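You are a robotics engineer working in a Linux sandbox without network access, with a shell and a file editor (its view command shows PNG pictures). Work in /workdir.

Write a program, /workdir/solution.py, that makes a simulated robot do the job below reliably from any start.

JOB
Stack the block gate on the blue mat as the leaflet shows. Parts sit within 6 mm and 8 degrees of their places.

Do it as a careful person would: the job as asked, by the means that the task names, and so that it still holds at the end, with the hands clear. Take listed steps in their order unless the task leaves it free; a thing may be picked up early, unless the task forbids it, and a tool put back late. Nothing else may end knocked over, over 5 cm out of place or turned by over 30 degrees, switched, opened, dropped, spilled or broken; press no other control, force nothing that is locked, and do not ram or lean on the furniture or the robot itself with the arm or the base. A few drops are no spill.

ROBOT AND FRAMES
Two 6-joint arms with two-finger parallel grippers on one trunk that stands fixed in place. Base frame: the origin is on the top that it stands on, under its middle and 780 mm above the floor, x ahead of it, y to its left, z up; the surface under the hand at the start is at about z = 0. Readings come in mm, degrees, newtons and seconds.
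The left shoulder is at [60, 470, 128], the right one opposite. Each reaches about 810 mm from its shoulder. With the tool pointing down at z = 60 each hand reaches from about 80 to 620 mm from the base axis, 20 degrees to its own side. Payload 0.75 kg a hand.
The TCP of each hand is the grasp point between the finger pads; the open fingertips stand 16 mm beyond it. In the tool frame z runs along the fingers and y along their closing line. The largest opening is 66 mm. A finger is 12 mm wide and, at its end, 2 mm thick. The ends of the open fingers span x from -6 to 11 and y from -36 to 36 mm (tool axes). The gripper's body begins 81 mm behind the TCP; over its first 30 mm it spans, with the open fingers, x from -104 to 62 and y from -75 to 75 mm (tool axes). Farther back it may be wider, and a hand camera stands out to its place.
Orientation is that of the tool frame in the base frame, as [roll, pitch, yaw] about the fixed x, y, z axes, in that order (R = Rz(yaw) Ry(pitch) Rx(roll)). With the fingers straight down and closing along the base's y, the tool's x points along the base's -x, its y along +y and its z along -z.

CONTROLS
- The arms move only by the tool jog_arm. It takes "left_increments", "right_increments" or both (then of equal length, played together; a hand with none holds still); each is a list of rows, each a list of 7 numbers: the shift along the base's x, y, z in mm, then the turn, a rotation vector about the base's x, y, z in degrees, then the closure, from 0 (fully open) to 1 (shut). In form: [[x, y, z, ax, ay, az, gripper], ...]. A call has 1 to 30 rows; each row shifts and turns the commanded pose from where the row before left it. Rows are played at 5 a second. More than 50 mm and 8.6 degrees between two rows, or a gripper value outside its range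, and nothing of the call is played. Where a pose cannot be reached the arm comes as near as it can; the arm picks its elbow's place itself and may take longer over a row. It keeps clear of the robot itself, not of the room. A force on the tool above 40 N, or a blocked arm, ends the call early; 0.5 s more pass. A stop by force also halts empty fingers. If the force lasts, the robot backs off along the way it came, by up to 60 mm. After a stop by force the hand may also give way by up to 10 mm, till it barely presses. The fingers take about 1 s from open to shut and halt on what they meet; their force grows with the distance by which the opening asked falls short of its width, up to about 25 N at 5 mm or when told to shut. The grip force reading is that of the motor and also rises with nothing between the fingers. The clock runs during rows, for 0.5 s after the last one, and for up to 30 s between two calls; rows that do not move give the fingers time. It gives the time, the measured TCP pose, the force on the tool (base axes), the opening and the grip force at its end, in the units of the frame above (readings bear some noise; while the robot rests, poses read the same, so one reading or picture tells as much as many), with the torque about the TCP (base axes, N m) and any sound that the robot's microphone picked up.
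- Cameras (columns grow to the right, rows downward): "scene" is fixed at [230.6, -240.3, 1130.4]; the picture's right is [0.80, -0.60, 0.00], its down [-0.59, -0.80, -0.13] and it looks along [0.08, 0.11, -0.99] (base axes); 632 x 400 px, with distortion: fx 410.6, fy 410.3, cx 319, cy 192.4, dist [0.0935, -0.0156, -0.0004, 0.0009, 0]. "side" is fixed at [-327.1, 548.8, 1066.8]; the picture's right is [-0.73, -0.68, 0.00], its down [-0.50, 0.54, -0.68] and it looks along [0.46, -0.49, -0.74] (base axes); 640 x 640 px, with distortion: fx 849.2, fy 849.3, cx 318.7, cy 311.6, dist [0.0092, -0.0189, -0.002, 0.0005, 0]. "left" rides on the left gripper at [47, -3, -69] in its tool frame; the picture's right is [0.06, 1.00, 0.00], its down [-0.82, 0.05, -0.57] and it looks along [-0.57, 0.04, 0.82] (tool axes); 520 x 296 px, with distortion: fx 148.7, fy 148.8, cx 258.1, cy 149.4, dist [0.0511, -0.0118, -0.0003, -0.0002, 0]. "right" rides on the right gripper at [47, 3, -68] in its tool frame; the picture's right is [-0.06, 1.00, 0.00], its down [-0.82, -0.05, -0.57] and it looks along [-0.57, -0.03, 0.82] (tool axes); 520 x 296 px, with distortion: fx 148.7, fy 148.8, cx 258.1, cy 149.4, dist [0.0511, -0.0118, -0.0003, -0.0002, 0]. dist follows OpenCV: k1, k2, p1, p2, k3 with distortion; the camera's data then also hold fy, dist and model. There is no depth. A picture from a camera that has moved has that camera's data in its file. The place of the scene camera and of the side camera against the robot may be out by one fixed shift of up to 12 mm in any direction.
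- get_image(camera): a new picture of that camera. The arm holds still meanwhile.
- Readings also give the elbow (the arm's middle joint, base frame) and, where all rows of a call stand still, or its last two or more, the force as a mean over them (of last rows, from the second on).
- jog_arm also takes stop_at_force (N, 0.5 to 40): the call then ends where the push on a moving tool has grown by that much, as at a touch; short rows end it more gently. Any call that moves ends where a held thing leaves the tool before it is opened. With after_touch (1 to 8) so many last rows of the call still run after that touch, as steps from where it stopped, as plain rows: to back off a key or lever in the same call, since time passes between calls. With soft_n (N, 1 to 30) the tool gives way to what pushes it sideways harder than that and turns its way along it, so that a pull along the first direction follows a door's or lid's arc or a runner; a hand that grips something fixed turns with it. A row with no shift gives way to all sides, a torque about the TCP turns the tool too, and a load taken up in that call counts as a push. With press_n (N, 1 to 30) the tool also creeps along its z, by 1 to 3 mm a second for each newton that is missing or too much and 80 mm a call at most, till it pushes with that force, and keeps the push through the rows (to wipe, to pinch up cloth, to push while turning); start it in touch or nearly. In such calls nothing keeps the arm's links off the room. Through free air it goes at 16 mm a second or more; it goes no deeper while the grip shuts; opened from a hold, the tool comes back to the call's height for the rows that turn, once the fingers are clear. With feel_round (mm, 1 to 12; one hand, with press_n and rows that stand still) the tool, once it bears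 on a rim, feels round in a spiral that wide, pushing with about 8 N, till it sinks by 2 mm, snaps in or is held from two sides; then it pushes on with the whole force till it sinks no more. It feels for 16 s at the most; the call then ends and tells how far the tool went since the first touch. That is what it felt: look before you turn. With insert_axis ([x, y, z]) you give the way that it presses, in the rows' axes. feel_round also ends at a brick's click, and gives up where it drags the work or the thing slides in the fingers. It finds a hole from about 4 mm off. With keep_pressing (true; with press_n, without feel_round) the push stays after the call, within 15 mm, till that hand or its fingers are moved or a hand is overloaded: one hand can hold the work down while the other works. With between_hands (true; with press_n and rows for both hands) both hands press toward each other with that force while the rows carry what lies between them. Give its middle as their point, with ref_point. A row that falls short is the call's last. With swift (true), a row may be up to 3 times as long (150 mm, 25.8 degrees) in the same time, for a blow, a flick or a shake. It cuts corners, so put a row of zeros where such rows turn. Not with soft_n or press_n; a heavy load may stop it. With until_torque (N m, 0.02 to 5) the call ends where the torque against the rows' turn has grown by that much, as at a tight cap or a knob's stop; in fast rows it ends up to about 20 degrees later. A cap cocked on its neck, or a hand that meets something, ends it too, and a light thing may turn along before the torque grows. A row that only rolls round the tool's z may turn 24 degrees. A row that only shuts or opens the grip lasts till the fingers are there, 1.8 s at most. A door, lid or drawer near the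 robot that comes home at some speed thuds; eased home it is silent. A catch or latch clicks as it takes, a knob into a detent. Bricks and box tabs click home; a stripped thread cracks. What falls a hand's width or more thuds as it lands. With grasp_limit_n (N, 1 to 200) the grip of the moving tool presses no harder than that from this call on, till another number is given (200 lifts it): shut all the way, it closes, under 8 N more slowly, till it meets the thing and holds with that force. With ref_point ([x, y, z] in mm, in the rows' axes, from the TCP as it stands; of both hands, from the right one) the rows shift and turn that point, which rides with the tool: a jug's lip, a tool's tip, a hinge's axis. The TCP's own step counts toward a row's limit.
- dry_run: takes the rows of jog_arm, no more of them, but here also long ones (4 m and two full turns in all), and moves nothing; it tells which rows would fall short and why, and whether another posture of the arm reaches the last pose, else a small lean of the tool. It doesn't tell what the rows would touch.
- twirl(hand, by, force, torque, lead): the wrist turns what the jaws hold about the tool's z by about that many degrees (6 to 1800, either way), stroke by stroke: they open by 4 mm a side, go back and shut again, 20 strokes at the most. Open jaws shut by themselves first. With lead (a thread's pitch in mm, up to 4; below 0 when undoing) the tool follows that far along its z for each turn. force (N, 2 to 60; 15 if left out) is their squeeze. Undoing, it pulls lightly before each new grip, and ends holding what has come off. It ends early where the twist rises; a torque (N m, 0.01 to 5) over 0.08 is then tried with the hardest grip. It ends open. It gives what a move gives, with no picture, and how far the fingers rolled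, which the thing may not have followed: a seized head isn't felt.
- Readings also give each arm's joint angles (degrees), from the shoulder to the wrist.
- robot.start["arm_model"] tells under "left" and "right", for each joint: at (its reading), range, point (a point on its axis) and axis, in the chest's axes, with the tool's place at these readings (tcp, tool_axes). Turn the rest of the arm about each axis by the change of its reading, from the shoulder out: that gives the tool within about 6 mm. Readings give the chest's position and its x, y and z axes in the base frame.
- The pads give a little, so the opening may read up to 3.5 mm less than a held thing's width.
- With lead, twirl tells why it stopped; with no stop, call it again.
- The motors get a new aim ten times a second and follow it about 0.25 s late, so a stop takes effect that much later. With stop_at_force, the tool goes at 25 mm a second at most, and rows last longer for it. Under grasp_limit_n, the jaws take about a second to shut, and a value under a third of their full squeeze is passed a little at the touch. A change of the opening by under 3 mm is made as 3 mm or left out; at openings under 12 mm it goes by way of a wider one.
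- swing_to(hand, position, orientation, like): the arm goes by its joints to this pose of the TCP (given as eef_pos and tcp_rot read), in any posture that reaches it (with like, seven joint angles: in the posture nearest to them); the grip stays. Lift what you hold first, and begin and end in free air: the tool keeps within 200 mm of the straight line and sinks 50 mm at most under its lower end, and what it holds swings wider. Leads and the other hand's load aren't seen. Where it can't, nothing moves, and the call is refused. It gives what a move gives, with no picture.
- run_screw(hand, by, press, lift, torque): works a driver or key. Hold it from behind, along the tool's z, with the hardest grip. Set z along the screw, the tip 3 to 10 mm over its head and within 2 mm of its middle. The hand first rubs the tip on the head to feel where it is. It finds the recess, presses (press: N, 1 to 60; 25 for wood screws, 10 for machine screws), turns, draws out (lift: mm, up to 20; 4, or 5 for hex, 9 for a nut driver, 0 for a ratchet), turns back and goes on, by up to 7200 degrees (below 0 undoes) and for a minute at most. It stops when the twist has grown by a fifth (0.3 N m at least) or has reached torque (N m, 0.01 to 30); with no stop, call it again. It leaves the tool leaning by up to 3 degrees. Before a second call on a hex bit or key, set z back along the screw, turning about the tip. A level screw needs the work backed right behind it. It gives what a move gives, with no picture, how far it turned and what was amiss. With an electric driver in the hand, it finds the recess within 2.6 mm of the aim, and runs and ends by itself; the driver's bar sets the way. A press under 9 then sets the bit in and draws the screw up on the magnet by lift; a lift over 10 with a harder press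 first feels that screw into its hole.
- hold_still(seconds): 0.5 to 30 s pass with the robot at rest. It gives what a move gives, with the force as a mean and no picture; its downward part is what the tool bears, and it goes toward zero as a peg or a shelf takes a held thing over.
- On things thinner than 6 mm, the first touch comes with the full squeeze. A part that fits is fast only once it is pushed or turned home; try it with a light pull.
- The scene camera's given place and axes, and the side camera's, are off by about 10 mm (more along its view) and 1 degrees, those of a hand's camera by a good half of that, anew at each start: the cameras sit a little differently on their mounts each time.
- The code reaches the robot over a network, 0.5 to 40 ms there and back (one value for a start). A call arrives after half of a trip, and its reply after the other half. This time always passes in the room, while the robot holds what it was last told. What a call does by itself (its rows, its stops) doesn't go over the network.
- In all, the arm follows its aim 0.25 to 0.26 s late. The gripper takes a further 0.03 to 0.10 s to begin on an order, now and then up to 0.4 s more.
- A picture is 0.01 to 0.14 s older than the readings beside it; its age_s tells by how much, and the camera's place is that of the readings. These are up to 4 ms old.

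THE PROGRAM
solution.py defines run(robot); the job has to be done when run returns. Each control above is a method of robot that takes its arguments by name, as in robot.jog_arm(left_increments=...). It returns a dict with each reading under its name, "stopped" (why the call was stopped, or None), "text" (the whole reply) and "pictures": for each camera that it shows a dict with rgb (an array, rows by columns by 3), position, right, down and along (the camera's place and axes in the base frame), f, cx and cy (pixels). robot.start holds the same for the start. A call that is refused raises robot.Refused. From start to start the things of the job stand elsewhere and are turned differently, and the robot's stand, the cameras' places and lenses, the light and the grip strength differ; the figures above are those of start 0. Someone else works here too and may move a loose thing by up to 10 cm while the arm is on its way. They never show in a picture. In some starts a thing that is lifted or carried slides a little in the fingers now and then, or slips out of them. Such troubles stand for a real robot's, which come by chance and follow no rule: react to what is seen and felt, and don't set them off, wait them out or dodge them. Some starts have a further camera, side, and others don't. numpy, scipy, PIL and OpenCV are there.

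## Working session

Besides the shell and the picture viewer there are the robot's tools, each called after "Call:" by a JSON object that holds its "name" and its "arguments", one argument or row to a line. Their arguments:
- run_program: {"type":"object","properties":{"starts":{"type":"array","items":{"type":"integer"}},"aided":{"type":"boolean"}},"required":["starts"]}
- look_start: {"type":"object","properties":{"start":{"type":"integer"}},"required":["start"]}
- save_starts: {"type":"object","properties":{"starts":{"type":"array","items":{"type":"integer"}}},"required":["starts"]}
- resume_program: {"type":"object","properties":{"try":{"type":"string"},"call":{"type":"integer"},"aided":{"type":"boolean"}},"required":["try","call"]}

Start 0 reads:
t: 0.0
left_eef_pos: [347.5, 349.4, 281.3]
left_tcp_rot: [179.7, -0.7, 179.9]
left_contact_force: [-0.2, 0.2, -0.4]
left_wrist_torque: [0.04, -0.02, -0.02]
left_grip_width: 66.0
left_grip_force: 0.1
left_joint angles: [22.7, -7.8, 0.0, 88.7, 0.0, 99.9, 22.6]
left_elbow: [77.1, 463.0, 433.1]
right_eef_pos: [392.3, -615.3, 211.1]
right_tcp_rot: [179.4, -1.4, 179.8]
right_contact_force: [0.6, -0.5, -0.3]
right_wrist_torque: [0.01, 0.0, -0.02]
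right_grip_width: 66.0
right_grip_force: 0.1
right_joint angles: [-23.5, 1.7, 0.0, 91.2, -0.1, 88.6, -23.4]
right_elbow: [123.0, -496.9, 425.9]
chest position: [0.1, 0.1, 128.0]
chest axes: [[1.0, -0.0004, 0.0], [0.0004, 1.0, 0.0], [0.0, 0.0, 1.0]]
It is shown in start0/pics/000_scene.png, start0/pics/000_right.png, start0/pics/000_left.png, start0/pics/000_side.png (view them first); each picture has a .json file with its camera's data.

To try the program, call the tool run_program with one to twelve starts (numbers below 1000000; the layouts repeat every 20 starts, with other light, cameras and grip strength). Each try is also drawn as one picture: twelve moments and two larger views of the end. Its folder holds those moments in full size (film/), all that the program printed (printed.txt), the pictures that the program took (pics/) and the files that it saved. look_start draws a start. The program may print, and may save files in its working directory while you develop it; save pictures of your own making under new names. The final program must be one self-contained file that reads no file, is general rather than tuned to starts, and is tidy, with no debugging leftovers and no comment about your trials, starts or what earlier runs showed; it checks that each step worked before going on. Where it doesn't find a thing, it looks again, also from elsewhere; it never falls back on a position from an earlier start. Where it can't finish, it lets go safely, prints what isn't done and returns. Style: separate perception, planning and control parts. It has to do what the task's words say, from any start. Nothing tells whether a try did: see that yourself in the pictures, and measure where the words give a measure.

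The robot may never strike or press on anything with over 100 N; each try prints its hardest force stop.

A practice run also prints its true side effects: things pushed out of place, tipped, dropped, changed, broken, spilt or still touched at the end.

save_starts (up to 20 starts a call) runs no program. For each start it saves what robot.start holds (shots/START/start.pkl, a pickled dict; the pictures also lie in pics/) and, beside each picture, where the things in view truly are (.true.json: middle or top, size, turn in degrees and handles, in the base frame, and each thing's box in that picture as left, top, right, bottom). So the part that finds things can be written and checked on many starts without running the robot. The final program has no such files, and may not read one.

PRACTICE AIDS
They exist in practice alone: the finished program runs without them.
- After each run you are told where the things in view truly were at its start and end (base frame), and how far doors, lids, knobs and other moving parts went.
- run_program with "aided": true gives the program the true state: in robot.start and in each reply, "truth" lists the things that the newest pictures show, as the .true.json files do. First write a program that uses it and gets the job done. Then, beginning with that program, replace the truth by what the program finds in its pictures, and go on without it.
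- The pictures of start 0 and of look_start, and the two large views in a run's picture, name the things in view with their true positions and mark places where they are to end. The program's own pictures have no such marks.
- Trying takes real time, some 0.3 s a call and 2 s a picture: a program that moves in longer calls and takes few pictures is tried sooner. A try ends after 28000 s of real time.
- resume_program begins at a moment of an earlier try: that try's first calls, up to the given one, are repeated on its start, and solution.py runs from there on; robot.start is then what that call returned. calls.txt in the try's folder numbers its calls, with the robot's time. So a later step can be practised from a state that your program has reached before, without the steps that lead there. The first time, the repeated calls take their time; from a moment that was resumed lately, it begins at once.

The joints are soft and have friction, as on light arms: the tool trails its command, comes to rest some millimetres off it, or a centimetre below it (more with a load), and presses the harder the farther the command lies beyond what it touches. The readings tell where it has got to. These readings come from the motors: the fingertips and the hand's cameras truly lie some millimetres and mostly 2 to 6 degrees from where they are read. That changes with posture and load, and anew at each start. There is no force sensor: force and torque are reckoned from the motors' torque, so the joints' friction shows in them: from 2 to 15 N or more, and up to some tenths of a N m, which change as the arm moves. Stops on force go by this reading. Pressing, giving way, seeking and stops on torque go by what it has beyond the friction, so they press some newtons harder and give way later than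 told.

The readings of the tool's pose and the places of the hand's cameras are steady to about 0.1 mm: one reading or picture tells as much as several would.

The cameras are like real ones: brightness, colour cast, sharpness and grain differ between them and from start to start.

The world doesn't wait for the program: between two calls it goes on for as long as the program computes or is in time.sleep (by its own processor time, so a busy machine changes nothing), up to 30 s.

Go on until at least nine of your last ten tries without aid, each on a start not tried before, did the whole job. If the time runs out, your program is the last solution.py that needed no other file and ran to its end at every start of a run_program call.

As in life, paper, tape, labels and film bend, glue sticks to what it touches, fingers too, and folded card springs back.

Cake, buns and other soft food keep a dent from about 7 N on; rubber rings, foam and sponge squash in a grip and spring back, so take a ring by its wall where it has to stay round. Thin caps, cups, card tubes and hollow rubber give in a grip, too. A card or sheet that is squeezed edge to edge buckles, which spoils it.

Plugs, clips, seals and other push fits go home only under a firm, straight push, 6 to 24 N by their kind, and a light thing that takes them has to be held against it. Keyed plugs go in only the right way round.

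```bash
cd /workdir; ls -laR . | head -50; cat start0/pics/*.json; nproc; python3 -V
```

```text
.:
total 16
drwxr-xr-x  4 agent agent 4096 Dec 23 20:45 .
drwxr-xr-x 22 root  root  4096 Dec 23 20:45 ..
drwxr-xr-x  2 agent agent 4096 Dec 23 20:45 pics
drwxr-xr-x  3 agent agent 4096 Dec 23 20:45 start0

./pics:
total 8
drwxr-xr-x 2 agent agent 4096 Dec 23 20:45 .
drwxr-xr-x 4 agent agent 4096 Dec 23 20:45 ..

./start0:
total 12
drwxr-xr-x 3 agent agent 4096 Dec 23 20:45 .
drwxr-xr-x 4 agent agent 4096 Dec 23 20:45 ..
drwxr-xr-x 2 agent agent 4096 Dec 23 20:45 pics

./start0/pics:
total 1588
drwxr-xr-x 2 agent agent   4096 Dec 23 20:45 .
drwxr-xr-x 3 agent agent   4096 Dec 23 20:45 ..
-rw-r--r-- 1 agent agent    275 Jan  1  1970 000_left.json
-rw-r--r-- 1 agent agent 228582 Jan  1  1970 000_left.png
-rw-r--r-- 1 agent agent    275 Jan  1  1970 000_right.json
-rw-r--r-- 1 agent agent 237933 Jan  1  1970 000_right.png
-rw-r--r-- 1 agent agent    276 Jan  1  1970 000_scene.json
-rw-r--r-- 1 agent agent 438976 Jan  1  1970 000_scene.png
-rw-r--r-- 1 agent agent    276 Jan  1  1970 000_side.json
-rw-r--r-- 1 agent agent 684482 Jan  1  1970 000_side.png
{"position": [301.3, 346.7, 350.7], "right": [-0.0584, 0.9983, 0.0052], "down": [0.8236, 0.0452, 0.5652], "along": [0.5641, 0.0373, -0.8249], "f": 148.7, "cx": 258.1, "cy": 149.4, "fy": 148.8, "dist": [0.0511, -0.0118, -0.0003, -0.0002, 0], "model": "radial", "age_s": 0.092}{"position": [347.0, -613.8, 280.9], "right": [0.0636, 0.9979, 0.0073], "down": [0.8306, -0.057, 0.554], "along": [0.5533, -0.0293, -0.8325], "f": 148.7, "cx": 258.1, "cy": 149.4, "fy": 148.8, "dist": [0.0511, -0.0118, -0.0003, -0.0002, 0], "model": "radial", "age_s": 0.086}{"position": [230.6, -240.3, 1130.4], "right": [0.8026, -0.5966, 0.0], "down": [-0.5911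, -0.7953, -0.1344], "along": [0.0802, 0.1079, -0.9909], "f": 410.6, "cx": 319.0, "cy": 192.4, "fy": 410.3, "dist": [0.0935, -0.0156, -0.0004, 0.0009, 0], "model": "radial", "age_s": 0.101}{"position": [-327.1, 548.8, 1066.8], "right": [-0.7296, -0.6839, 0.0], "down": [-0.5031, 0.5368, -0.6773], "along": [0.4632, -0.4941, -0.7357], "f": 849.2, "cx": 318.7, "cy": 311.6, "fy": 849.3, "dist": [0.0092, -0.0189, -0.002, 0.0005, 0], "model": "radial", "age_s": 0.103}2
Python 3.13.15
```

View /workdir/start0/pics/000_scene.png

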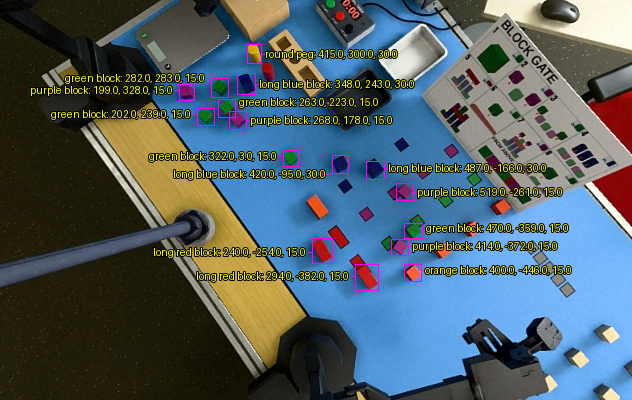

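View /workdir/start0/pics/000_side.png

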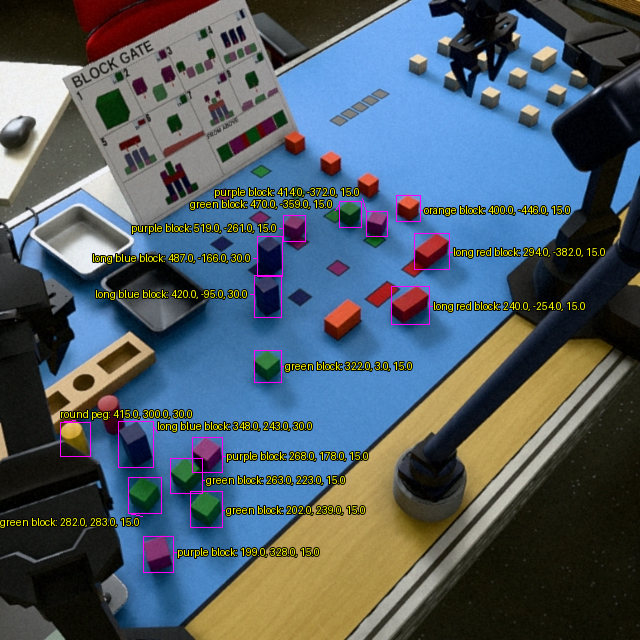

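View /workdir/start0/pics/000_left.png

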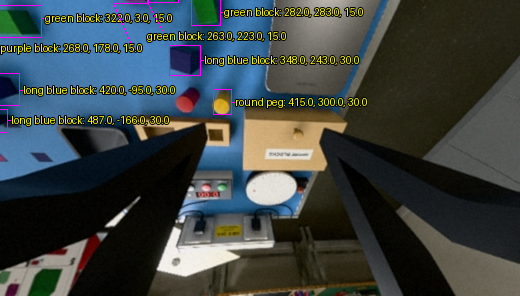

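View /workdir/start0/pics/000_right.png

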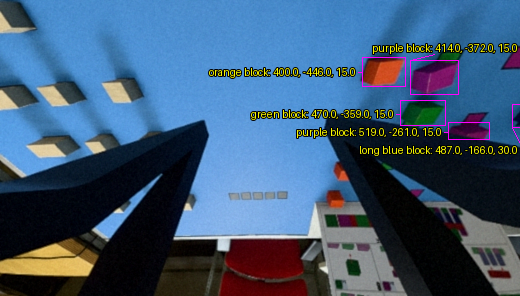

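Call:
{"name": "save_starts", "arguments": {
  "starts": [0,1,2,3,4,5,6,7,8,9,10,11,12,13,14,15,16,17,18,19]
}}

```text
shots/0: start.pkl, pics/000_scene.true.json, pics/000_right.true.json, pics/000_left.true.json, pics/000_side.true.json
shots/1: start.pkl, pics/000_scene.true.json, pics/000_right.true.json, pics/000_left.true.json, pics/000_side.true.json
shots/2: start.pkl, pics/000_scene.true.json, pics/000_right.true.json, pics/000_left.true.json, pics/000_side.true.json
shots/3: start.pkl, pics/000_scene.true.json, pics/000_right.true.json, pics/000_left.true.json, pics/000_side.true.json
shots/4: start.pkl, pics/000_scene.true.json, pics/000_right.true.json, pics/000_left.true.json, pics/000_side.true.json
shots/5: start.pkl, pics/000_scene.true.json, pics/000_right.true.json, pics/000_left.true.json, pics/000_side.true.json
shots/6: start.pkl, pics/000_scene.true.json, pics/000_right.true.json, pics/000_left.true.json, pics/000_side.true.json
shots/7: start.pkl, pics/000_scene.true.json, pics/000_right.true.json, pics/000_left.true.json, pics/000_side.true.json
shots/8: start.pkl, pics/000_scene.true.json, pics/000_right.true.json, pics/000_left.true.json, pics/000_side.true.json
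shots/9: start.pkl, pics/000_scene.true.json, pics/000_right.true.json, pics/000_left.true.json, pics/000_side.true.json
shots/10: start.pkl, pics/000_scene.true.json, pics/000_right.true.json, pics/000_left.true.json, pics/000_side.true.json
shots/11: start.pkl, pics/000_scene.true.json, pics/000_right.true.json, pics/000_left.true.json, pics/000_side.true.json
shots/12: start.pkl, pics/000_scene.true.json, pics/000_right.true.json, pics/000_left.true.json, pics/000_side.true.json
shots/13: start.pkl, pics/000_scene.true.json, pics/000_right.true.json, pics/000_left.true.json, pics/000_side.true.json
shots/14: start.pkl, pics/000_scene.true.json, pics/000_right.true.json, pics/000_left.true.json, pics/000_side.true.json
shots/15: start.pkl, pics/000_scene.true.json, pics/000_right.true.json, pics/000_left.true.json, pics/000_side.true.json
shots/16: start.pkl, pics/000_scene.true.json, pics/000_right.true.json, pics/000_left.true.json, pics/000_side.true.json
shots/17: start.pkl, pics/000_scene.true.json, pics/000_right.true.json, pics/000_left.true.json, pics/000_side.true.json
shots/18: start.pkl, pics/000_scene.true.json, pics/000_right.true.json, pics/000_left.true.json, pics/000_side.true.json
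shots/19: start.pkl, pics/000_scene.true.json, pics/000_right.true.json, pics/000_left.true.json, pics/000_side.true.json
```

```bash
cd /workdir; ls -R shots/0; cat shots/0/pics/000_scene.true.json; echo; cat shots/0/pics/000_side.true.json; python3 -c "
import pickle
s=pickle.load(open('shots/0/start.pkl','rb'))
for k,v in s.items():
    if k=='pictures':
        for c,p in v.items(): print(c,{kk:(vv.shape if hasattr(vv,'shape') and vv.ndim==3 else vv) for kk,vv in p.items()})
    else: print(k,v)
"; pip list 2>/dev/null; free -g
```

```text
shots/0:
pics
start.pkl

shots/0/pics:
000_left.json
000_left.png
000_left.true.json
000_right.json
000_right.png
000_right.true.json
000_scene.json
000_scene.png
000_scene.true.json
000_side.json
000_side.png
000_side.true.json
{"time_s": 0.0, "things": [{"name": "green block", "centre": [322.0, 3.0, 15.0], "size": [30.0, 30.0, 30.0], "yaw": -180.0, "tilt": 0, "foot_top_z": [0.0, 30.0], "box": [283, 150, 298, 166]}, {"name": "purple block", "centre": [519.0, -261.0, 15.0], "size": [30.0, 30.0, 30.0], "yaw": -167.0, "tilt": 0, "foot_top_z": [0.0, 30.0], "box": [396, 183, 413, 200]}, {"name": "purple block", "centre": [414.0, -372.0, 15.0], "size": [30.0, 30.0, 30.0], "yaw": -160.0, "tilt": 0, "foot_top_z": [0.0, 30.0], "box": [391, 239, 408, 255]}, {"name": "green block", "centre": [282.0, 283.0, 15.0], "size": [30.0, 30.0, 30.0], "yaw": -168.0, "tilt": 0, "foot_top_z": [0.0, 30.0], "box": [211, 78, 228, 97]}, {"name": "green block", "centre": [470.0, -359.0, 15.0], "size": [30.0, 30.0, 30.0], "yaw": -180.0, "tilt": 0, "foot_top_z": [0.0, 30.0], "box": [404, 223, 422, 238]}, {"name": "long blue block", "centre": [420.0, -95.0, 30.0], "size": [30.0, 30.0, 60.0], "yaw": 170.0, "tilt": 0, "foot_top_z": [0.0, 60.0], "box": [332, 155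, 348, 173]}, {"name": "long blue block", "centre": [348.0, 243.0, 30.0], "size": [30.0, 30.0, 60.0], "yaw": 168.0, "tilt": 0, "foot_top_z": [0.0, 60.0], "box": [237, 73, 255, 94]}, {"name": "long blue block", "centre": [487.0, -166.0, 30.0], "size": [30.0, 30.0, 60.0], "yaw": 179.0, "tilt": 0, "foot_top_z": [0.0, 60.0], "box": [366, 161, 384, 179]}, {"name": "long red block", "centre": [294.0, -382.0, 15.0], "size": [30.0, 60.0, 30.0], "yaw": 178.0, "tilt": 0, "foot_top_z": [0.0, 30.0], "box": [355, 264, 378, 290]}, {"name": "long red block", "centre": [240.0, -254.0, 15.0], "size": [30.0, 60.0, 30.0], "yaw": 174.0, "tilt": 0, "foot_top_z": [0.0, 30.0], "box": [312, 238, 332, 263]}, {"name": "green block", "centre": [263.0, 223.0, 15.0], "size": [30.0, 30.0, 30.0], "yaw": -175.0, "tilt": 0, "foot_top_z": [0.0, 30.0], "box": [218, 99, 235, 117]}, {"name": "purple block", "centre": [268.0, 178.0, 15.0], "size": [30.0, 30.0, 30.0], "yaw": -173.0, "tilt": 0, "foot_top_z": [0.0, 30.0], "box": [229, 111, 246, 129]}, {"name": "purple block", "centre": [199.0, 328.0, 15.0], "size": [30.0, 30.0, 30.0], "yaw": 153.0, "tilt": 0, "foot_top_z": [0.0, 30.0], "box": [179, 84, 194, 100]}, {"name": "green block", "centre": [202.0, 239.0, 15.0], "size": [30.0, 30.0, 30.0], "yaw": -169.0, "tilt": 0, "foot_top_z": [0.0, 30.0], "box": [197, 108, 214, 125]}, {"name": "orange block", "centre": [400.0, -446.0, 15.0], "size": [30.0, 30.0, 30.0], "yaw": -179.0, "tilt": 0, "foot_top_z": [0.0, 30.0], "box": [404, 264, 421, 281]}, {"name": "round peg", "centre": [415.0, 300.0, 30.0], "size": [30.0, 30.0, 60.0], "yaw": 180.0, "tilt": 0, "foot_top_z": [0.0, 60.0], "box": [247, 44, 261, 63]}]}
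{"time_s": 0.0, "things": [{"name": "green block", "centre": [322.0, 3.0, 15.0], "size": [30.0, 30.0, 30.0], "yaw": -180.0, "tilt": 0, "foot_top_z": [0.0, 30.0], "box": [254, 350, 281, 382]}, {"name": "purple block", "centre": [519.0, -261.0, 15.0], "size": [30.0, 30.0, 30.0], "yaw": -167.0, "tilt": 0, "foot_top_z": [0.0, 30.0], "box": [283, 215, 305, 241]}, {"name": "purple block", "centre": [414.0, -372.0, 15.0], "size": [30.0, 30.0, 30.0], "yaw": -160.0, "tilt": 0, "foot_top_z": [0.0, 30.0], "box": [366, 211, 387, 236]}, {"name": "green block", "centre": [282.0, 283.0, 15.0], "size": [30.0, 30.0, 30.0], "yaw": -168.0, "tilt": 0, "foot_top_z": [0.0, 30.0], "box": [128, 477, 161, 513]}, {"name": "green block", "centre": [470.0, -359.0, 15.0], "size": [30.0, 30.0, 30.0], "yaw": -180.0, "tilt": 0, "foot_top_z": [0.0, 30.0], "box": [339, 201, 361, 227]}, {"name": "long blue block", "centre": [420.0, -95.0, 30.0], "size": [30.0, 30.0, 60.0], "yaw": 170.0, "tilt": 0, "foot_top_z": [0.0, 60.0], "box": [254, 275, 281, 317]}, {"name": "long blue block", "centre": [348.0, 243.0, 30.0], "size": [30.0, 30.0, 60.0], "yaw": 168.0, "tilt": 0, "foot_top_z": [0.0, 60.0], "box": [118, 421, 153, 467]}, {"name": "long blue block", "centre": [487.0, -166.0, 30.0], "size": [30.0, 30.0, 60.0], "yaw": 179.0, "tilt": 0, "foot_top_z": [0.0, 60.0], "box": [257, 236, 282, 276]}, {"name": "long red block", "centre": [294.0, -382.0, 15.0], "size": [30.0, 60.0, 30.0], "yaw": 178.0, "tilt": 0, "foot_top_z": [0.0, 30.0], "box": [414, 233, 449, 269]}, {"name": "long red block", "centre": [240.0, -254.0, 15.0], "size": [30.0, 60.0, 30.0], "yaw": 174.0, "tilt": 0, "foot_top_z": [0.0, 30.0], "box": [391, 286, 429, 324]}, {"name": "green block", "centre": [263.0, 223.0, 15.0], "size": [30.0, 30.0, 30.0], "yaw":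 -175.0, "tilt": 0, "foot_top_z": [0.0, 30.0], "box": [170, 458, 202, 493]}, {"name": "purple block", "centre": [268.0, 178.0, 15.0], "size": [30.0, 30.0, 30.0], "yaw": -173.0, "tilt": 0, "foot_top_z": [0.0, 30.0], "box": [192, 437, 222, 472]}, {"name": "purple block", "centre": [199.0, 328.0, 15.0], "size": [30.0, 30.0, 30.0], "yaw": 153.0, "tilt": 0, "foot_top_z": [0.0, 30.0], "box": [143, 536, 173, 572]}, {"name": "green block", "centre": [202.0, 239.0, 15.0], "size": [30.0, 30.0, 30.0], "yaw": -169.0, "tilt": 0, "foot_top_z": [0.0, 30.0], "box": [190, 491, 222, 527]}, {"name": "orange block", "centre": [400.0, -446.0, 15.0], "size": [30.0, 30.0, 30.0], "yaw": -179.0, "tilt": 0, "foot_top_z": [0.0, 30.0], "box": [396, 195, 420, 221]}, {"name": "round peg", "centre": [415.0, 300.0, 30.0], "size": [30.0, 30.0, 60.0], "yaw": 180.0, "tilt": 0, "foot_top_z": [0.0, 60.0], "box": [60, 422, 90, 456]}]}stopped None
text t: 0.0
left_eef_pos: [347.5, 349.4, 281.3]
left_tcp_rot: [179.7, -0.7, 179.9]
left_contact_force: [-0.2, 0.2, -0.4]
left_wrist_torque: [0.04, -0.02, -0.02]
left_grip_width: 66.0
left_grip_force: 0.1
left_joint angles: [22.7, -7.8, 0.0, 88.7, 0.0, 99.9, 22.6]
left_elbow: [77.1, 463.0, 433.1]
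right_eef_pos: [392.3, -615.3, 211.1]
right_tcp_rot: [179.4, -1.4, 179.8]
right_contact_force: [0.6, -0.5, -0.3]
right_wrist_torque: [0.01, 0.0, -0.02]
right_grip_width: 66.0
right_grip_force: 0.1
right_joint angles: [-23.5, 1.7, 0.0, 91.2, -0.1, 88.6, -23.4]
right_elbow: [123.0, -496.9, 425.9]
chest position: [0.1, 0.1, 128.0]
chest axes: [[1.0, -0.0004, 0.0], [0.0004, 1.0, 0.0], [0.0, 0.0, 1.0]]
t 0.0
left_eef_pos [347.5, 349.4, 281.3]
left_tcp_rot [179.7, -0.7, 179.9]
left_contact_force [-0.2, 0.2, -0.4]
left_wrist_torque [0.04, -0.02, -0.02]
left_grip_width 66.0
left_grip_force 0.1
left_joint angles [22.7, -7.8, 0.0, 88.7, 0.0, 99.9, 22.6]
left_elbow [77.1, 463.0, 433.1]
right_eef_pos [392.3, -615.3, 211.1]
right_tcp_rot [179.4, -1.4, 179.8]
right_contact_force [0.6, -0.5, -0.3]
right_wrist_torque [0.01, 0.0, -0.02]
right_grip_width 66.0
right_grip_force 0.1
right_joint angles [-23.5, 1.7, 0.0, 91.2, -0.1, 88.6, -23.4]
right_elbow [123.0, -496.9, 425.9]
chest position [0.1, 0.1, 128.0]
chest axes [[1.0, -0.0004, 0.0], [0.0004, 1.0, 0.0], [0.0, 0.0, 1.0]]
scene {'position': array([ 230.6, -240.3, 1130.4]), 'right': array([ 0.8026, -0.5966,  0.    ]), 'down': array([-0.5911, -0.7953, -0.1344]), 'along': array([ 0.0802,  0.1079, -0.9909]), 'f': 410.6, 'cx': 319.0, 'cy': 192.4, 'fy': 410.3, 'dist': array([ 0.0935, -0.0156, -0.0004,  0.0009,  0.    ]), 'model': 'radial', 'age_s': 0.101, 'rgb': (400, 632, 3)}
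right {'position': array([ 347. , -613.8,  280.9]), 'right': array([0.0636, 0.9979, 0.0073]), 'down': array([ 0.8306, -0.057 ,  0.554 ]), 'along': array([ 0.5533, -0.0293, -0.8325]), 'f': 148.7, 'cx': 258.1, 'cy': 149.4, 'fy': 148.8, 'dist': array([ 0.0511, -0.0118, -0.0003, -0.0002,  0.    ]), 'model': 'radial', 'age_s': 0.086, 'rgb': (296, 520, 3)}
left {'position': array([301.3, 346.7, 350.7]), 'right': array([-0.0584,  0.9983,  0.0052]), 'down': array([0.8236, 0.0452, 0.5652]), 'along': array([ 0.5641,  0.0373, -0.8249]), 'f': 148.7, 'cx': 258.1, 'cy': 149.4, 'fy': 148.8, 'dist': array([ 0.0511, -0.0118, -0.0003, -0.0002,  0.    ]), 'model': 'radial', 'age_s': 0.092, 'rgb': (296, 520, 3)}
side {'position': array([-327.1,  548.8, 1066.8]), 'right': array([-0.7296, -0.6839,  0.    ]), 'down': array([-0.5031,  0.5368, -0.6773]), 'along': array([ 0.4632, -0.4941, -0.7357]), 'f': 849.2, 'cx': 318.7, 'cy': 311.6, 'fy': 849.3, 'dist': array([ 0.0092, -0.0189, -0.002 ,  0.0005,  0.    ]), 'model': 'radial', 'age_s': 0.103, 'rgb': (640, 640, 3)}
arm_model {'left': {'at': [22.74, -7.83, 0.0, 88.7, -0.03, 99.95, 22.63], 'range': [[-175.0, 175.0], [-104.0, 70.0], [0.0, 0.0], [2.0, 178.0], [-175.0, 175.0], [-105.0, 126.0], [-175.0, 175.0]], 'point': [[60.0, 470.0, -48.0], [60.0, 470.0, 0.0], [60.0, 470.0, 0.0], [76.7, 463.0, 305.4], [258.8, 386.7, 337.1], [349.9, 348.5, 352.9], [348.5, 349.1, 248.2]], 'axis': [[0.0, 0.0, -1.0], [0.3866, 0.9222, 0.0], [0.0, 0.0, 0.0], [0.3866, 0.9222, 0.0], [-0.9106, 0.3817, -0.1587], [0.3865, 0.9223, 0.0005], [0.013, -0.006, 0.9999]], 'slides': [False, False, False, False, False, False, False], 'tcp': [347.3, 349.7, 153.2], 'tool_axes': [[-0.9999, 0.001, 0.0123], [0.0011, 1.0, 0.0059], [-0.0122, 0.006, -0.9999]]}, 'right': {'at': [-23.54, 1.74, 0.0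, 91.21, -0.05, 88.64, -23.38], 'range': [[-175.0, 175.0], [-104.0, 70.0], [0.0, 0.0], [2.0, 178.0], [-175.0, 175.0], [-105.0, 126.0], [-175.0, 175.0]], 'point': [[60.0, -470.0, -48.0], [60.0, -470.0, 0.0], [60.0, -470.0, 0.0], [122.9, -497.4, 298.1], [306.0, -577.2, 287.8], [397.6, -617.1, 282.6], [394.9, -616.0, 177.9]], 'axis': [[0.0, 0.0, 1.0], [0.3994, 0.9168, 0.0], [0.0, 0.0, 0.0], [0.3994, 0.9168, 0.0], [0.9155, -0.3989, -0.0516], [0.3994, 0.9168, -0.0009], [-0.0259, 0.0103, -0.9996]], 'slides': [False, False, False, False, False, False, False], 'tcp': [392.5, -615.0, 83.0], 'tool_axes': [[-0.9997, 0.0034, 0.0252], [0.0037, 0.9999, 0.0102], [-0.0252, 0.0103, -0.9996]]}}
               total        used        free      shared  buff/cache   available
Mem:               3           0           3           0           0           3
Swap:              0           0           0
```

```bash
cd /workdir; mkdir -p tmp; python3 -c "
import pickle,cv2,numpy as np, scipy
print(cv2.__version__,np.__version__,scipy.__version__)
for i in range(20):
    s=pickle.load(open(f'shots/{i}/start.pkl','rb'))
    print(i,[(k,v['rgb'].shape,v['position'],v['f']) for k,v in s.items() if isinstance(v,dict) and 'rgb' in v and k in('scene','side')],list(s['pictures'].keys()) if 'pictures' in s else None)
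"; which gcc g++ cc; python3 -c "import torch"; python3 -c "import matplotlib"; python3 -c "import sklearn"; python3 -c "import numba"
```

```text
4.12.0 2.3.5 1.16.1
0 [] ['scene', 'right', 'left', 'side']
1 [] ['scene', 'right', 'left', 'side']
2 [] ['scene', 'right', 'left', 'side']
3 [] ['scene', 'right', 'left', 'side']
4 [] ['scene', 'right', 'left', 'side']
5 [] ['scene', 'right', 'left', 'side']
6 [] ['scene', 'right', 'left', 'side']
7 [] ['scene', 'right', 'left', 'side']
8 [] ['scene', 'right', 'left', 'side']
9 [] ['scene', 'right', 'left', 'side']
10 [] ['scene', 'right', 'left', 'side']
11 [] ['scene', 'right', 'left', 'side']
12 [] ['scene', 'right', 'left', 'side']
13 [] ['scene', 'right', 'left', 'side']
14 [] ['scene', 'right', 'left', 'side']
15 [] ['scene', 'right', 'left', 'side']
16 [] ['scene', 'right', 'left', 'side']
17 [] ['scene', 'right', 'left', 'side']
18 [] ['scene', 'right', 'left', 'side']
19 [] ['scene', 'right', 'left', 'side']which: no gcc in (/usr/local/sbin:/usr/local/bin:/usr/sbin:/usr/bin:/sbin:/bin)
which: no g++ in (/usr/local/sbin:/usr/local/bin:/usr/sbin:/usr/bin:/sbin:/bin)
which: no cc in (/usr/local/sbin:/usr/local/bin:/usr/sbin:/usr/bin:/sbin:/bin)
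Traceback (most recent call last):
  File "<string>", line 1, in <module>
    import torch
ModuleNotFoundError: No module named 'torch'
Traceback (most recent call last):
  File "<string>", line 1, in <module>
    import matplotlib
ModuleNotFoundError: No module named 'matplotlib'
Traceback (most recent call last):
  File "<string>", line 1, in <module>
    import sklearn
ModuleNotFoundError: No module named 'sklearn'
Traceback (most recent call last):
  File "<string>", line 1, in <module>
    import numba
ModuleNotFoundError: No module named 'numba'
```

```bash
cd /workdir; python3 -c "
import pickle,cv2,numpy as np
s=pickle.load(open('shots/0/start.pkl','rb'))
print(s.keys())
im=cv2.imread('shots/0/pics/000_side.png')
cv2.imwrite('tmp/a.png',cv2.resize(im[0:240,50:320],None,fx=4.5,fy=4.5,interpolation=cv2.INTER_CUBIC))
im=cv2.imread('shots/0/pics/000_scene.png')
cv2.imwrite('tmp/b.png',cv2.resize(im,None,fx=2.5,fy=2.5,interpolation=cv2.INTER_CUBIC))
"
```

```text
dict_keys(['stopped', 'text', 't', 'left_eef_pos', 'left_tcp_rot', 'left_contact_force', 'left_wrist_torque', 'left_grip_width', 'left_grip_force', 'left_joint angles', 'left_elbow', 'right_eef_pos', 'right_tcp_rot', 'right_contact_force', 'right_wrist_torque', 'right_grip_width', 'right_grip_force', 'right_joint angles', 'right_elbow', 'chest position', 'chest axes', 'pictures', 'arm_model'])
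```

View /workdir/tmp/a.png

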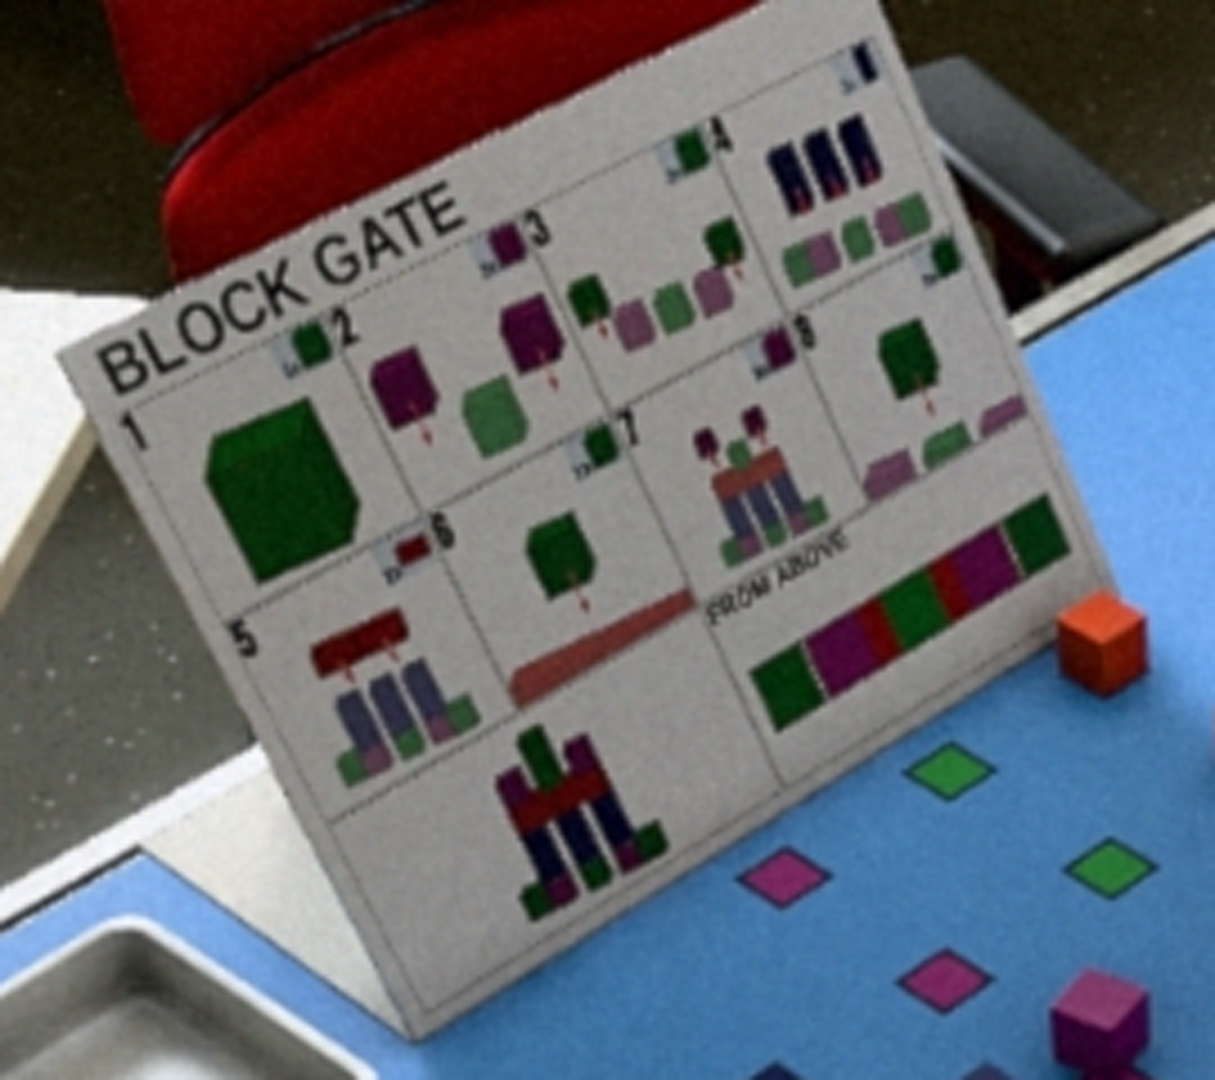

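View /workdir/tmp/b.png

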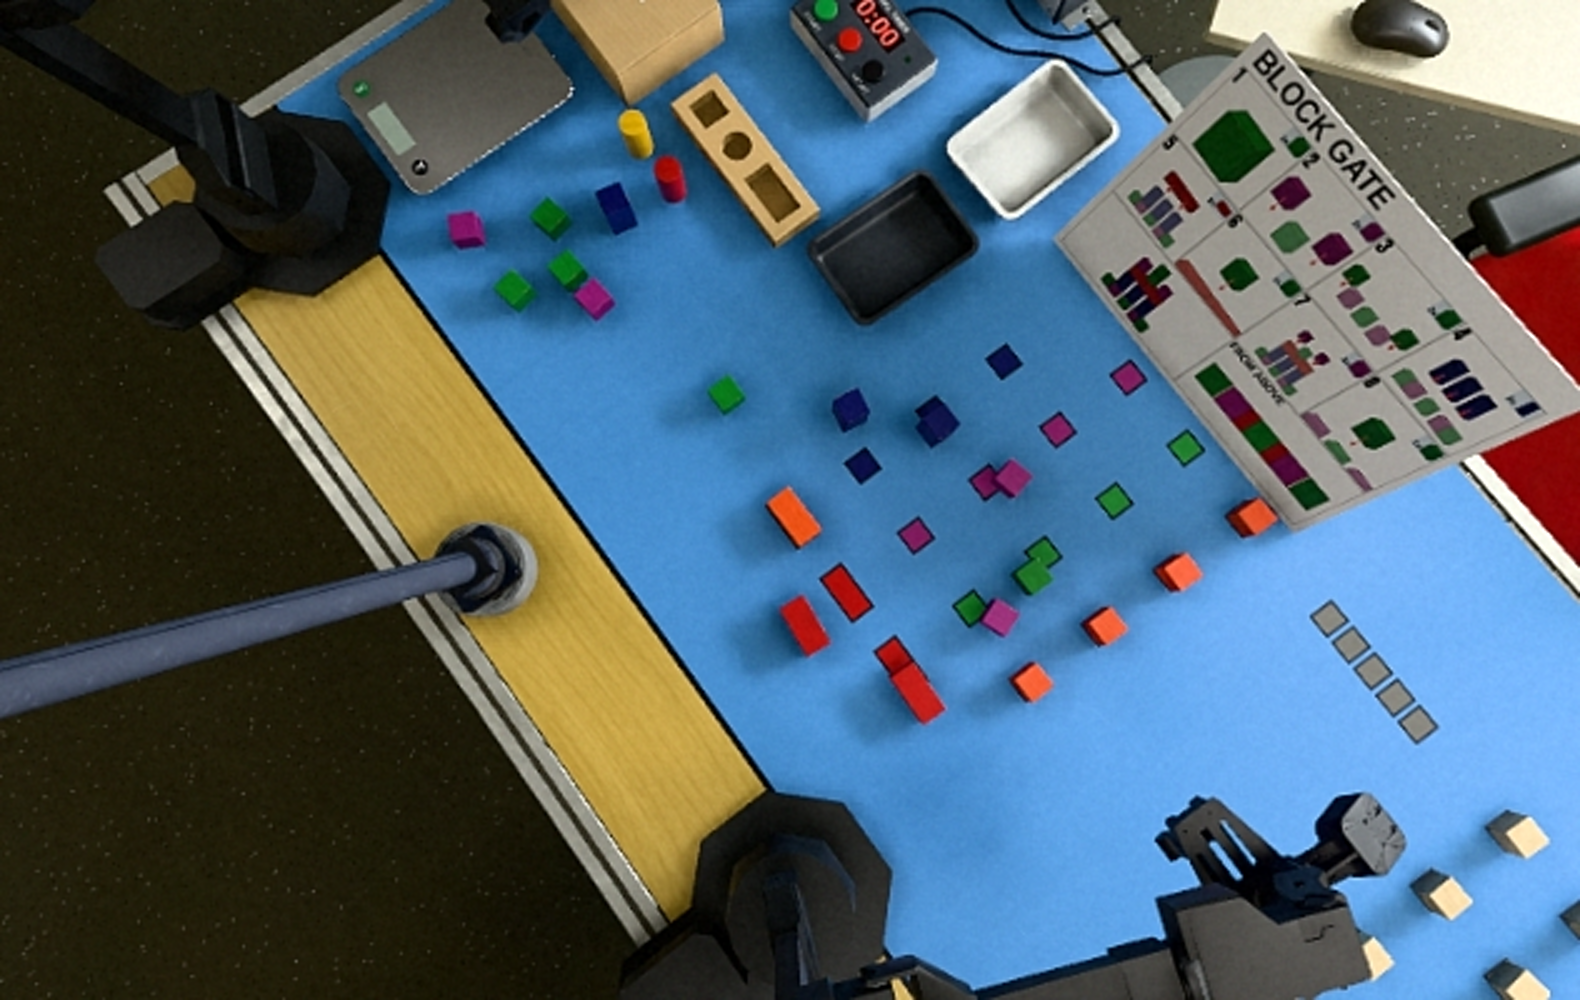

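```bash
cd /workdir; python3 -c "
import pickle,cv2,numpy as np
ims=[]
for i in range(20):
    s=pickle.load(open(f'shots/{i}/start.pkl','rb'))
    print(i,[(k,v['rgb'].shape[:2],v['position'].tolist(),v['f']) for k,v in s['pictures'].items() if k in('scene','side','left')], s['left_eef_pos'],s['right_eef_pos'],s['chest position'])
    im=s['pictures']['scene']['rgb'][:,:,::-1].copy()
    cv2.putText(im,str(i),(5,25),0,1,(255,255,255),2)
    ims.append(cv2.resize(im,(632,400)))
for k in range(0,20,6):
    g=ims[k:k+6]
    while len(g)<6: g.append(g[0]*0)
    cv2.imwrite(f'tmp/m{k//6}.png',np.vstack([np.hstack(g[0:2]),np.hstack(g[2:4]),np.hstack(g[4:6])]))
"
```

```text
0 [('scene', (400, 632), [230.6, -240.3, 1130.4], 410.6), ('left', (296, 520), [301.3, 346.7, 350.7], 148.7), ('side', (640, 640), [-327.1, 548.8, 1066.8], 849.2)] [347.5, 349.4, 281.3] [392.3, -615.3, 211.1] [0.1, 0.1, 128.0]
1 [('scene', (400, 632), [247.3, -334.3, 1129.9], 519.7), ('left', (296, 520), [233.1, 213.3, 381.5], 148.7), ('side', (640, 640), [1180.3, 8.9, 736.0], 557.3)] [279.6, 216.7, 312.7] [393.4, -611.6, 207.2] [0.0, -0.1, 127.9]
2 [('scene', (400, 632), [49.9, -133.6, 1085.4], 429.1), ('left', (296, 520), [282.2, 255.4, 289.9], 148.7), ('side', (640, 640), [-126.4, 456.8, 725.7], 658.7)] [328.4, 258.5, 220.6] [375.6, -649.8, 216.9] [-0.0, 0.1, 128.0]
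3 [('scene', (400, 632), [224.5, -241.1, 1108.9], 467.3), ('left', (296, 520), [294.5, 238.7, 334.4], 148.7), ('side', (640, 640), [-311.2, -958.8, 833.5], 664.7)] [340.7, 242.2, 265.3] [349.8, -48.7, 218.6] [-0.2, -0.0, 127.9]
4 [('scene', (400, 632), [87.4, -114.5, 1119.3], 396.0), ('left', (296, 520), [280.4, 257.9, 339.9], 148.7), ('side', (640, 640), [883.6, -1014.8, 924.1], 872.3)] [326.7, 261.1, 270.8] [289.3, -5.3, 220.5] [-0.0, -0.3, 128.1]
5 [('scene', (400, 632), [195.0, -355.6, 1097.1], 492.1), ('left', (296, 520), [302.4, 227.0, 320.0], 148.7), ('side', (640, 640), [-424.4, -1257.2, 1134.4], 872.3)] [348.9, 230.3, 250.9] [341.2, -87.5, 219.1] [0.1, -0.0, 127.9]
6 [('scene', (400, 632), [-109.1, -16.0, 1449.5], 544.9), ('left', (296, 520), [252.7, 290.9, 380.2], 148.7), ('side', (640, 640), [-449.3, -1142.7, 1283.3], 872.3)] [297.9, 294.2, 313.1] [348.4, -55.1, 218.7] [0.2, 0.0, 128.0]
7 [('scene', (400, 632), [201.3, -103.8, 1135.7], 526.5), ('left', (296, 520), [349.7, 305.3, 289.9], 148.7), ('side', (640, 640), [-509.3, -1103.9, 1206.5], 863.1)] [395.9, 308.4, 220.7] [346.4, -68.7, 218.7] [0.0, -0.1, 128.0]
8 [('scene', (400, 632), [254.4, -138.9, 1173.2], 456.1), ('left', (296, 520), [316.5, 202.2, 289.1], 148.7), ('side', (640, 640), [-213.8, -740.8, 655.9], 585.6)] [362.9, 205.4, 219.9] [348.1, -56.9, 218.7] [-0.1, -0.1, 128.2]
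9 [('scene', (400, 632), [27.7, 42.5, 1464.8], 469.4), ('left', (296, 520), [291.4, 243.5, 330.2], 148.7), ('side', (640, 640), [1135.7, -225.9, 1268.1], 872.3)] [337.8, 246.4, 261.4] [284.9, -45.6, 243.5] [-0.0, -0.1, 128.0]
10 [('scene', (400, 632), [-136.0, 106.7, 1406.9], 544.9), ('left', (296, 520), [250.6, 188.3, 352.9], 148.7), ('side', (640, 640), [-553.7, -1210.9, 1070.2], 872.3)] [297.3, 191.7, 283.8] [350.4, -41.6, 218.5] [-0.1, 0.1, 128.0]
11 [('scene', (400, 632), [262.6, -137.2, 1130.2], 449.2), ('left', (296, 520), [289.3, 244.4, 289.3], 148.7), ('side', (640, 640), [124.2, -756.7, 1250.1], 717.6)] [336.2, 247.8, 220.9] [348.8, -54.0, 218.2] [-0.1, 0.1, 127.7]
12 [('scene', (400, 632), [211.6, -102.4, 1132.2], 487.2), ('left', (296, 520), [377.7, 328.6, 289.5], 148.7), ('side', (640, 640), [-571.4, -1109.6, 1129.4], 872.3)] [423.9, 331.7, 220.0] [345.9, -68.4, 218.8] [0.0, -0.1, 127.9]
13 [('scene', (400, 632), [51.6, -132.7, 1139.2], 426.4), ('left', (296, 520), [286.2, 250.0, 326.2], 148.7), ('side', (640, 640), [38.1, -1041.6, 1144.3], 762.8)] [332.6, 253.1, 257.0] [388.9, -622.0, 207.4] [-0.0, 0.1, 128.0]
14 [('scene', (400, 632), [154.9, -93.4, 1137.2], 371.8), ('left', (296, 520), [267.0, 273.9, 377.9], 148.7), ('side', (640, 640), [-80.5, 410.4, 852.6], 606.0)] [313.7, 277.1, 308.9] [390.1, -620.6, 211.9] [0.2, -0.1, 128.0]
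15 [('scene', (400, 632), [223.5, -364.4, 1099.7], 376.6), ('left', (296, 520), [299.1, 230.9, 325.4], 148.7), ('side', (640, 640), [-322.0, -943.7, 888.4], 698.7)] [345.5, 234.4, 256.1] [352.3, -29.9, 218.2] [0.0, 0.1, 128.0]
16 [('scene', (400, 632), [134.7, -300.0, 1074.0], 475.4), ('left', (296, 520), [323.4, 254.7, 289.8], 148.7), ('side', (640, 640), [995.6, 435.9, 749.8], 526.7)] [369.6, 257.9, 220.8] [348.9, -54.1, 218.2] [-0.1, -0.1, 127.9]
17 [('scene', (400, 632), [217.8, -122.1, 1129.0], 442.2), ('left', (296, 520), [272.5, 268.0, 376.1], 148.7), ('side', (640, 640), [-565.6, -1079.4, 1154.3], 872.3)] [318.6, 271.4, 307.0] [346.0, -66.0, 218.8] [-0.1, -0.0, 128.0]
18 [('scene', (400, 632), [-101.4, -102.7, 1418.0], 544.9), ('left', (296, 520), [252.4, 289.7, 378.4], 148.7), ('side', (640, 640), [1043.2, -236.6, 846.8], 655.4)] [298.6, 293.1, 309.2] [285.0, -44.1, 265.7] [0.1, 0.1, 128.0]
19 [('scene', (400, 632), [167.4, -149.1, 1126.1], 411.2), ('left', (296, 520), [255.4, 286.7, 380.9], 148.7), ('side', (640, 640), [-487.6, -1146.1, 1287.0], 872.3)] [301.5, 290.2, 311.7] [383.5, -633.7, 207.0] [-0.0, -0.2, 127.9]
```

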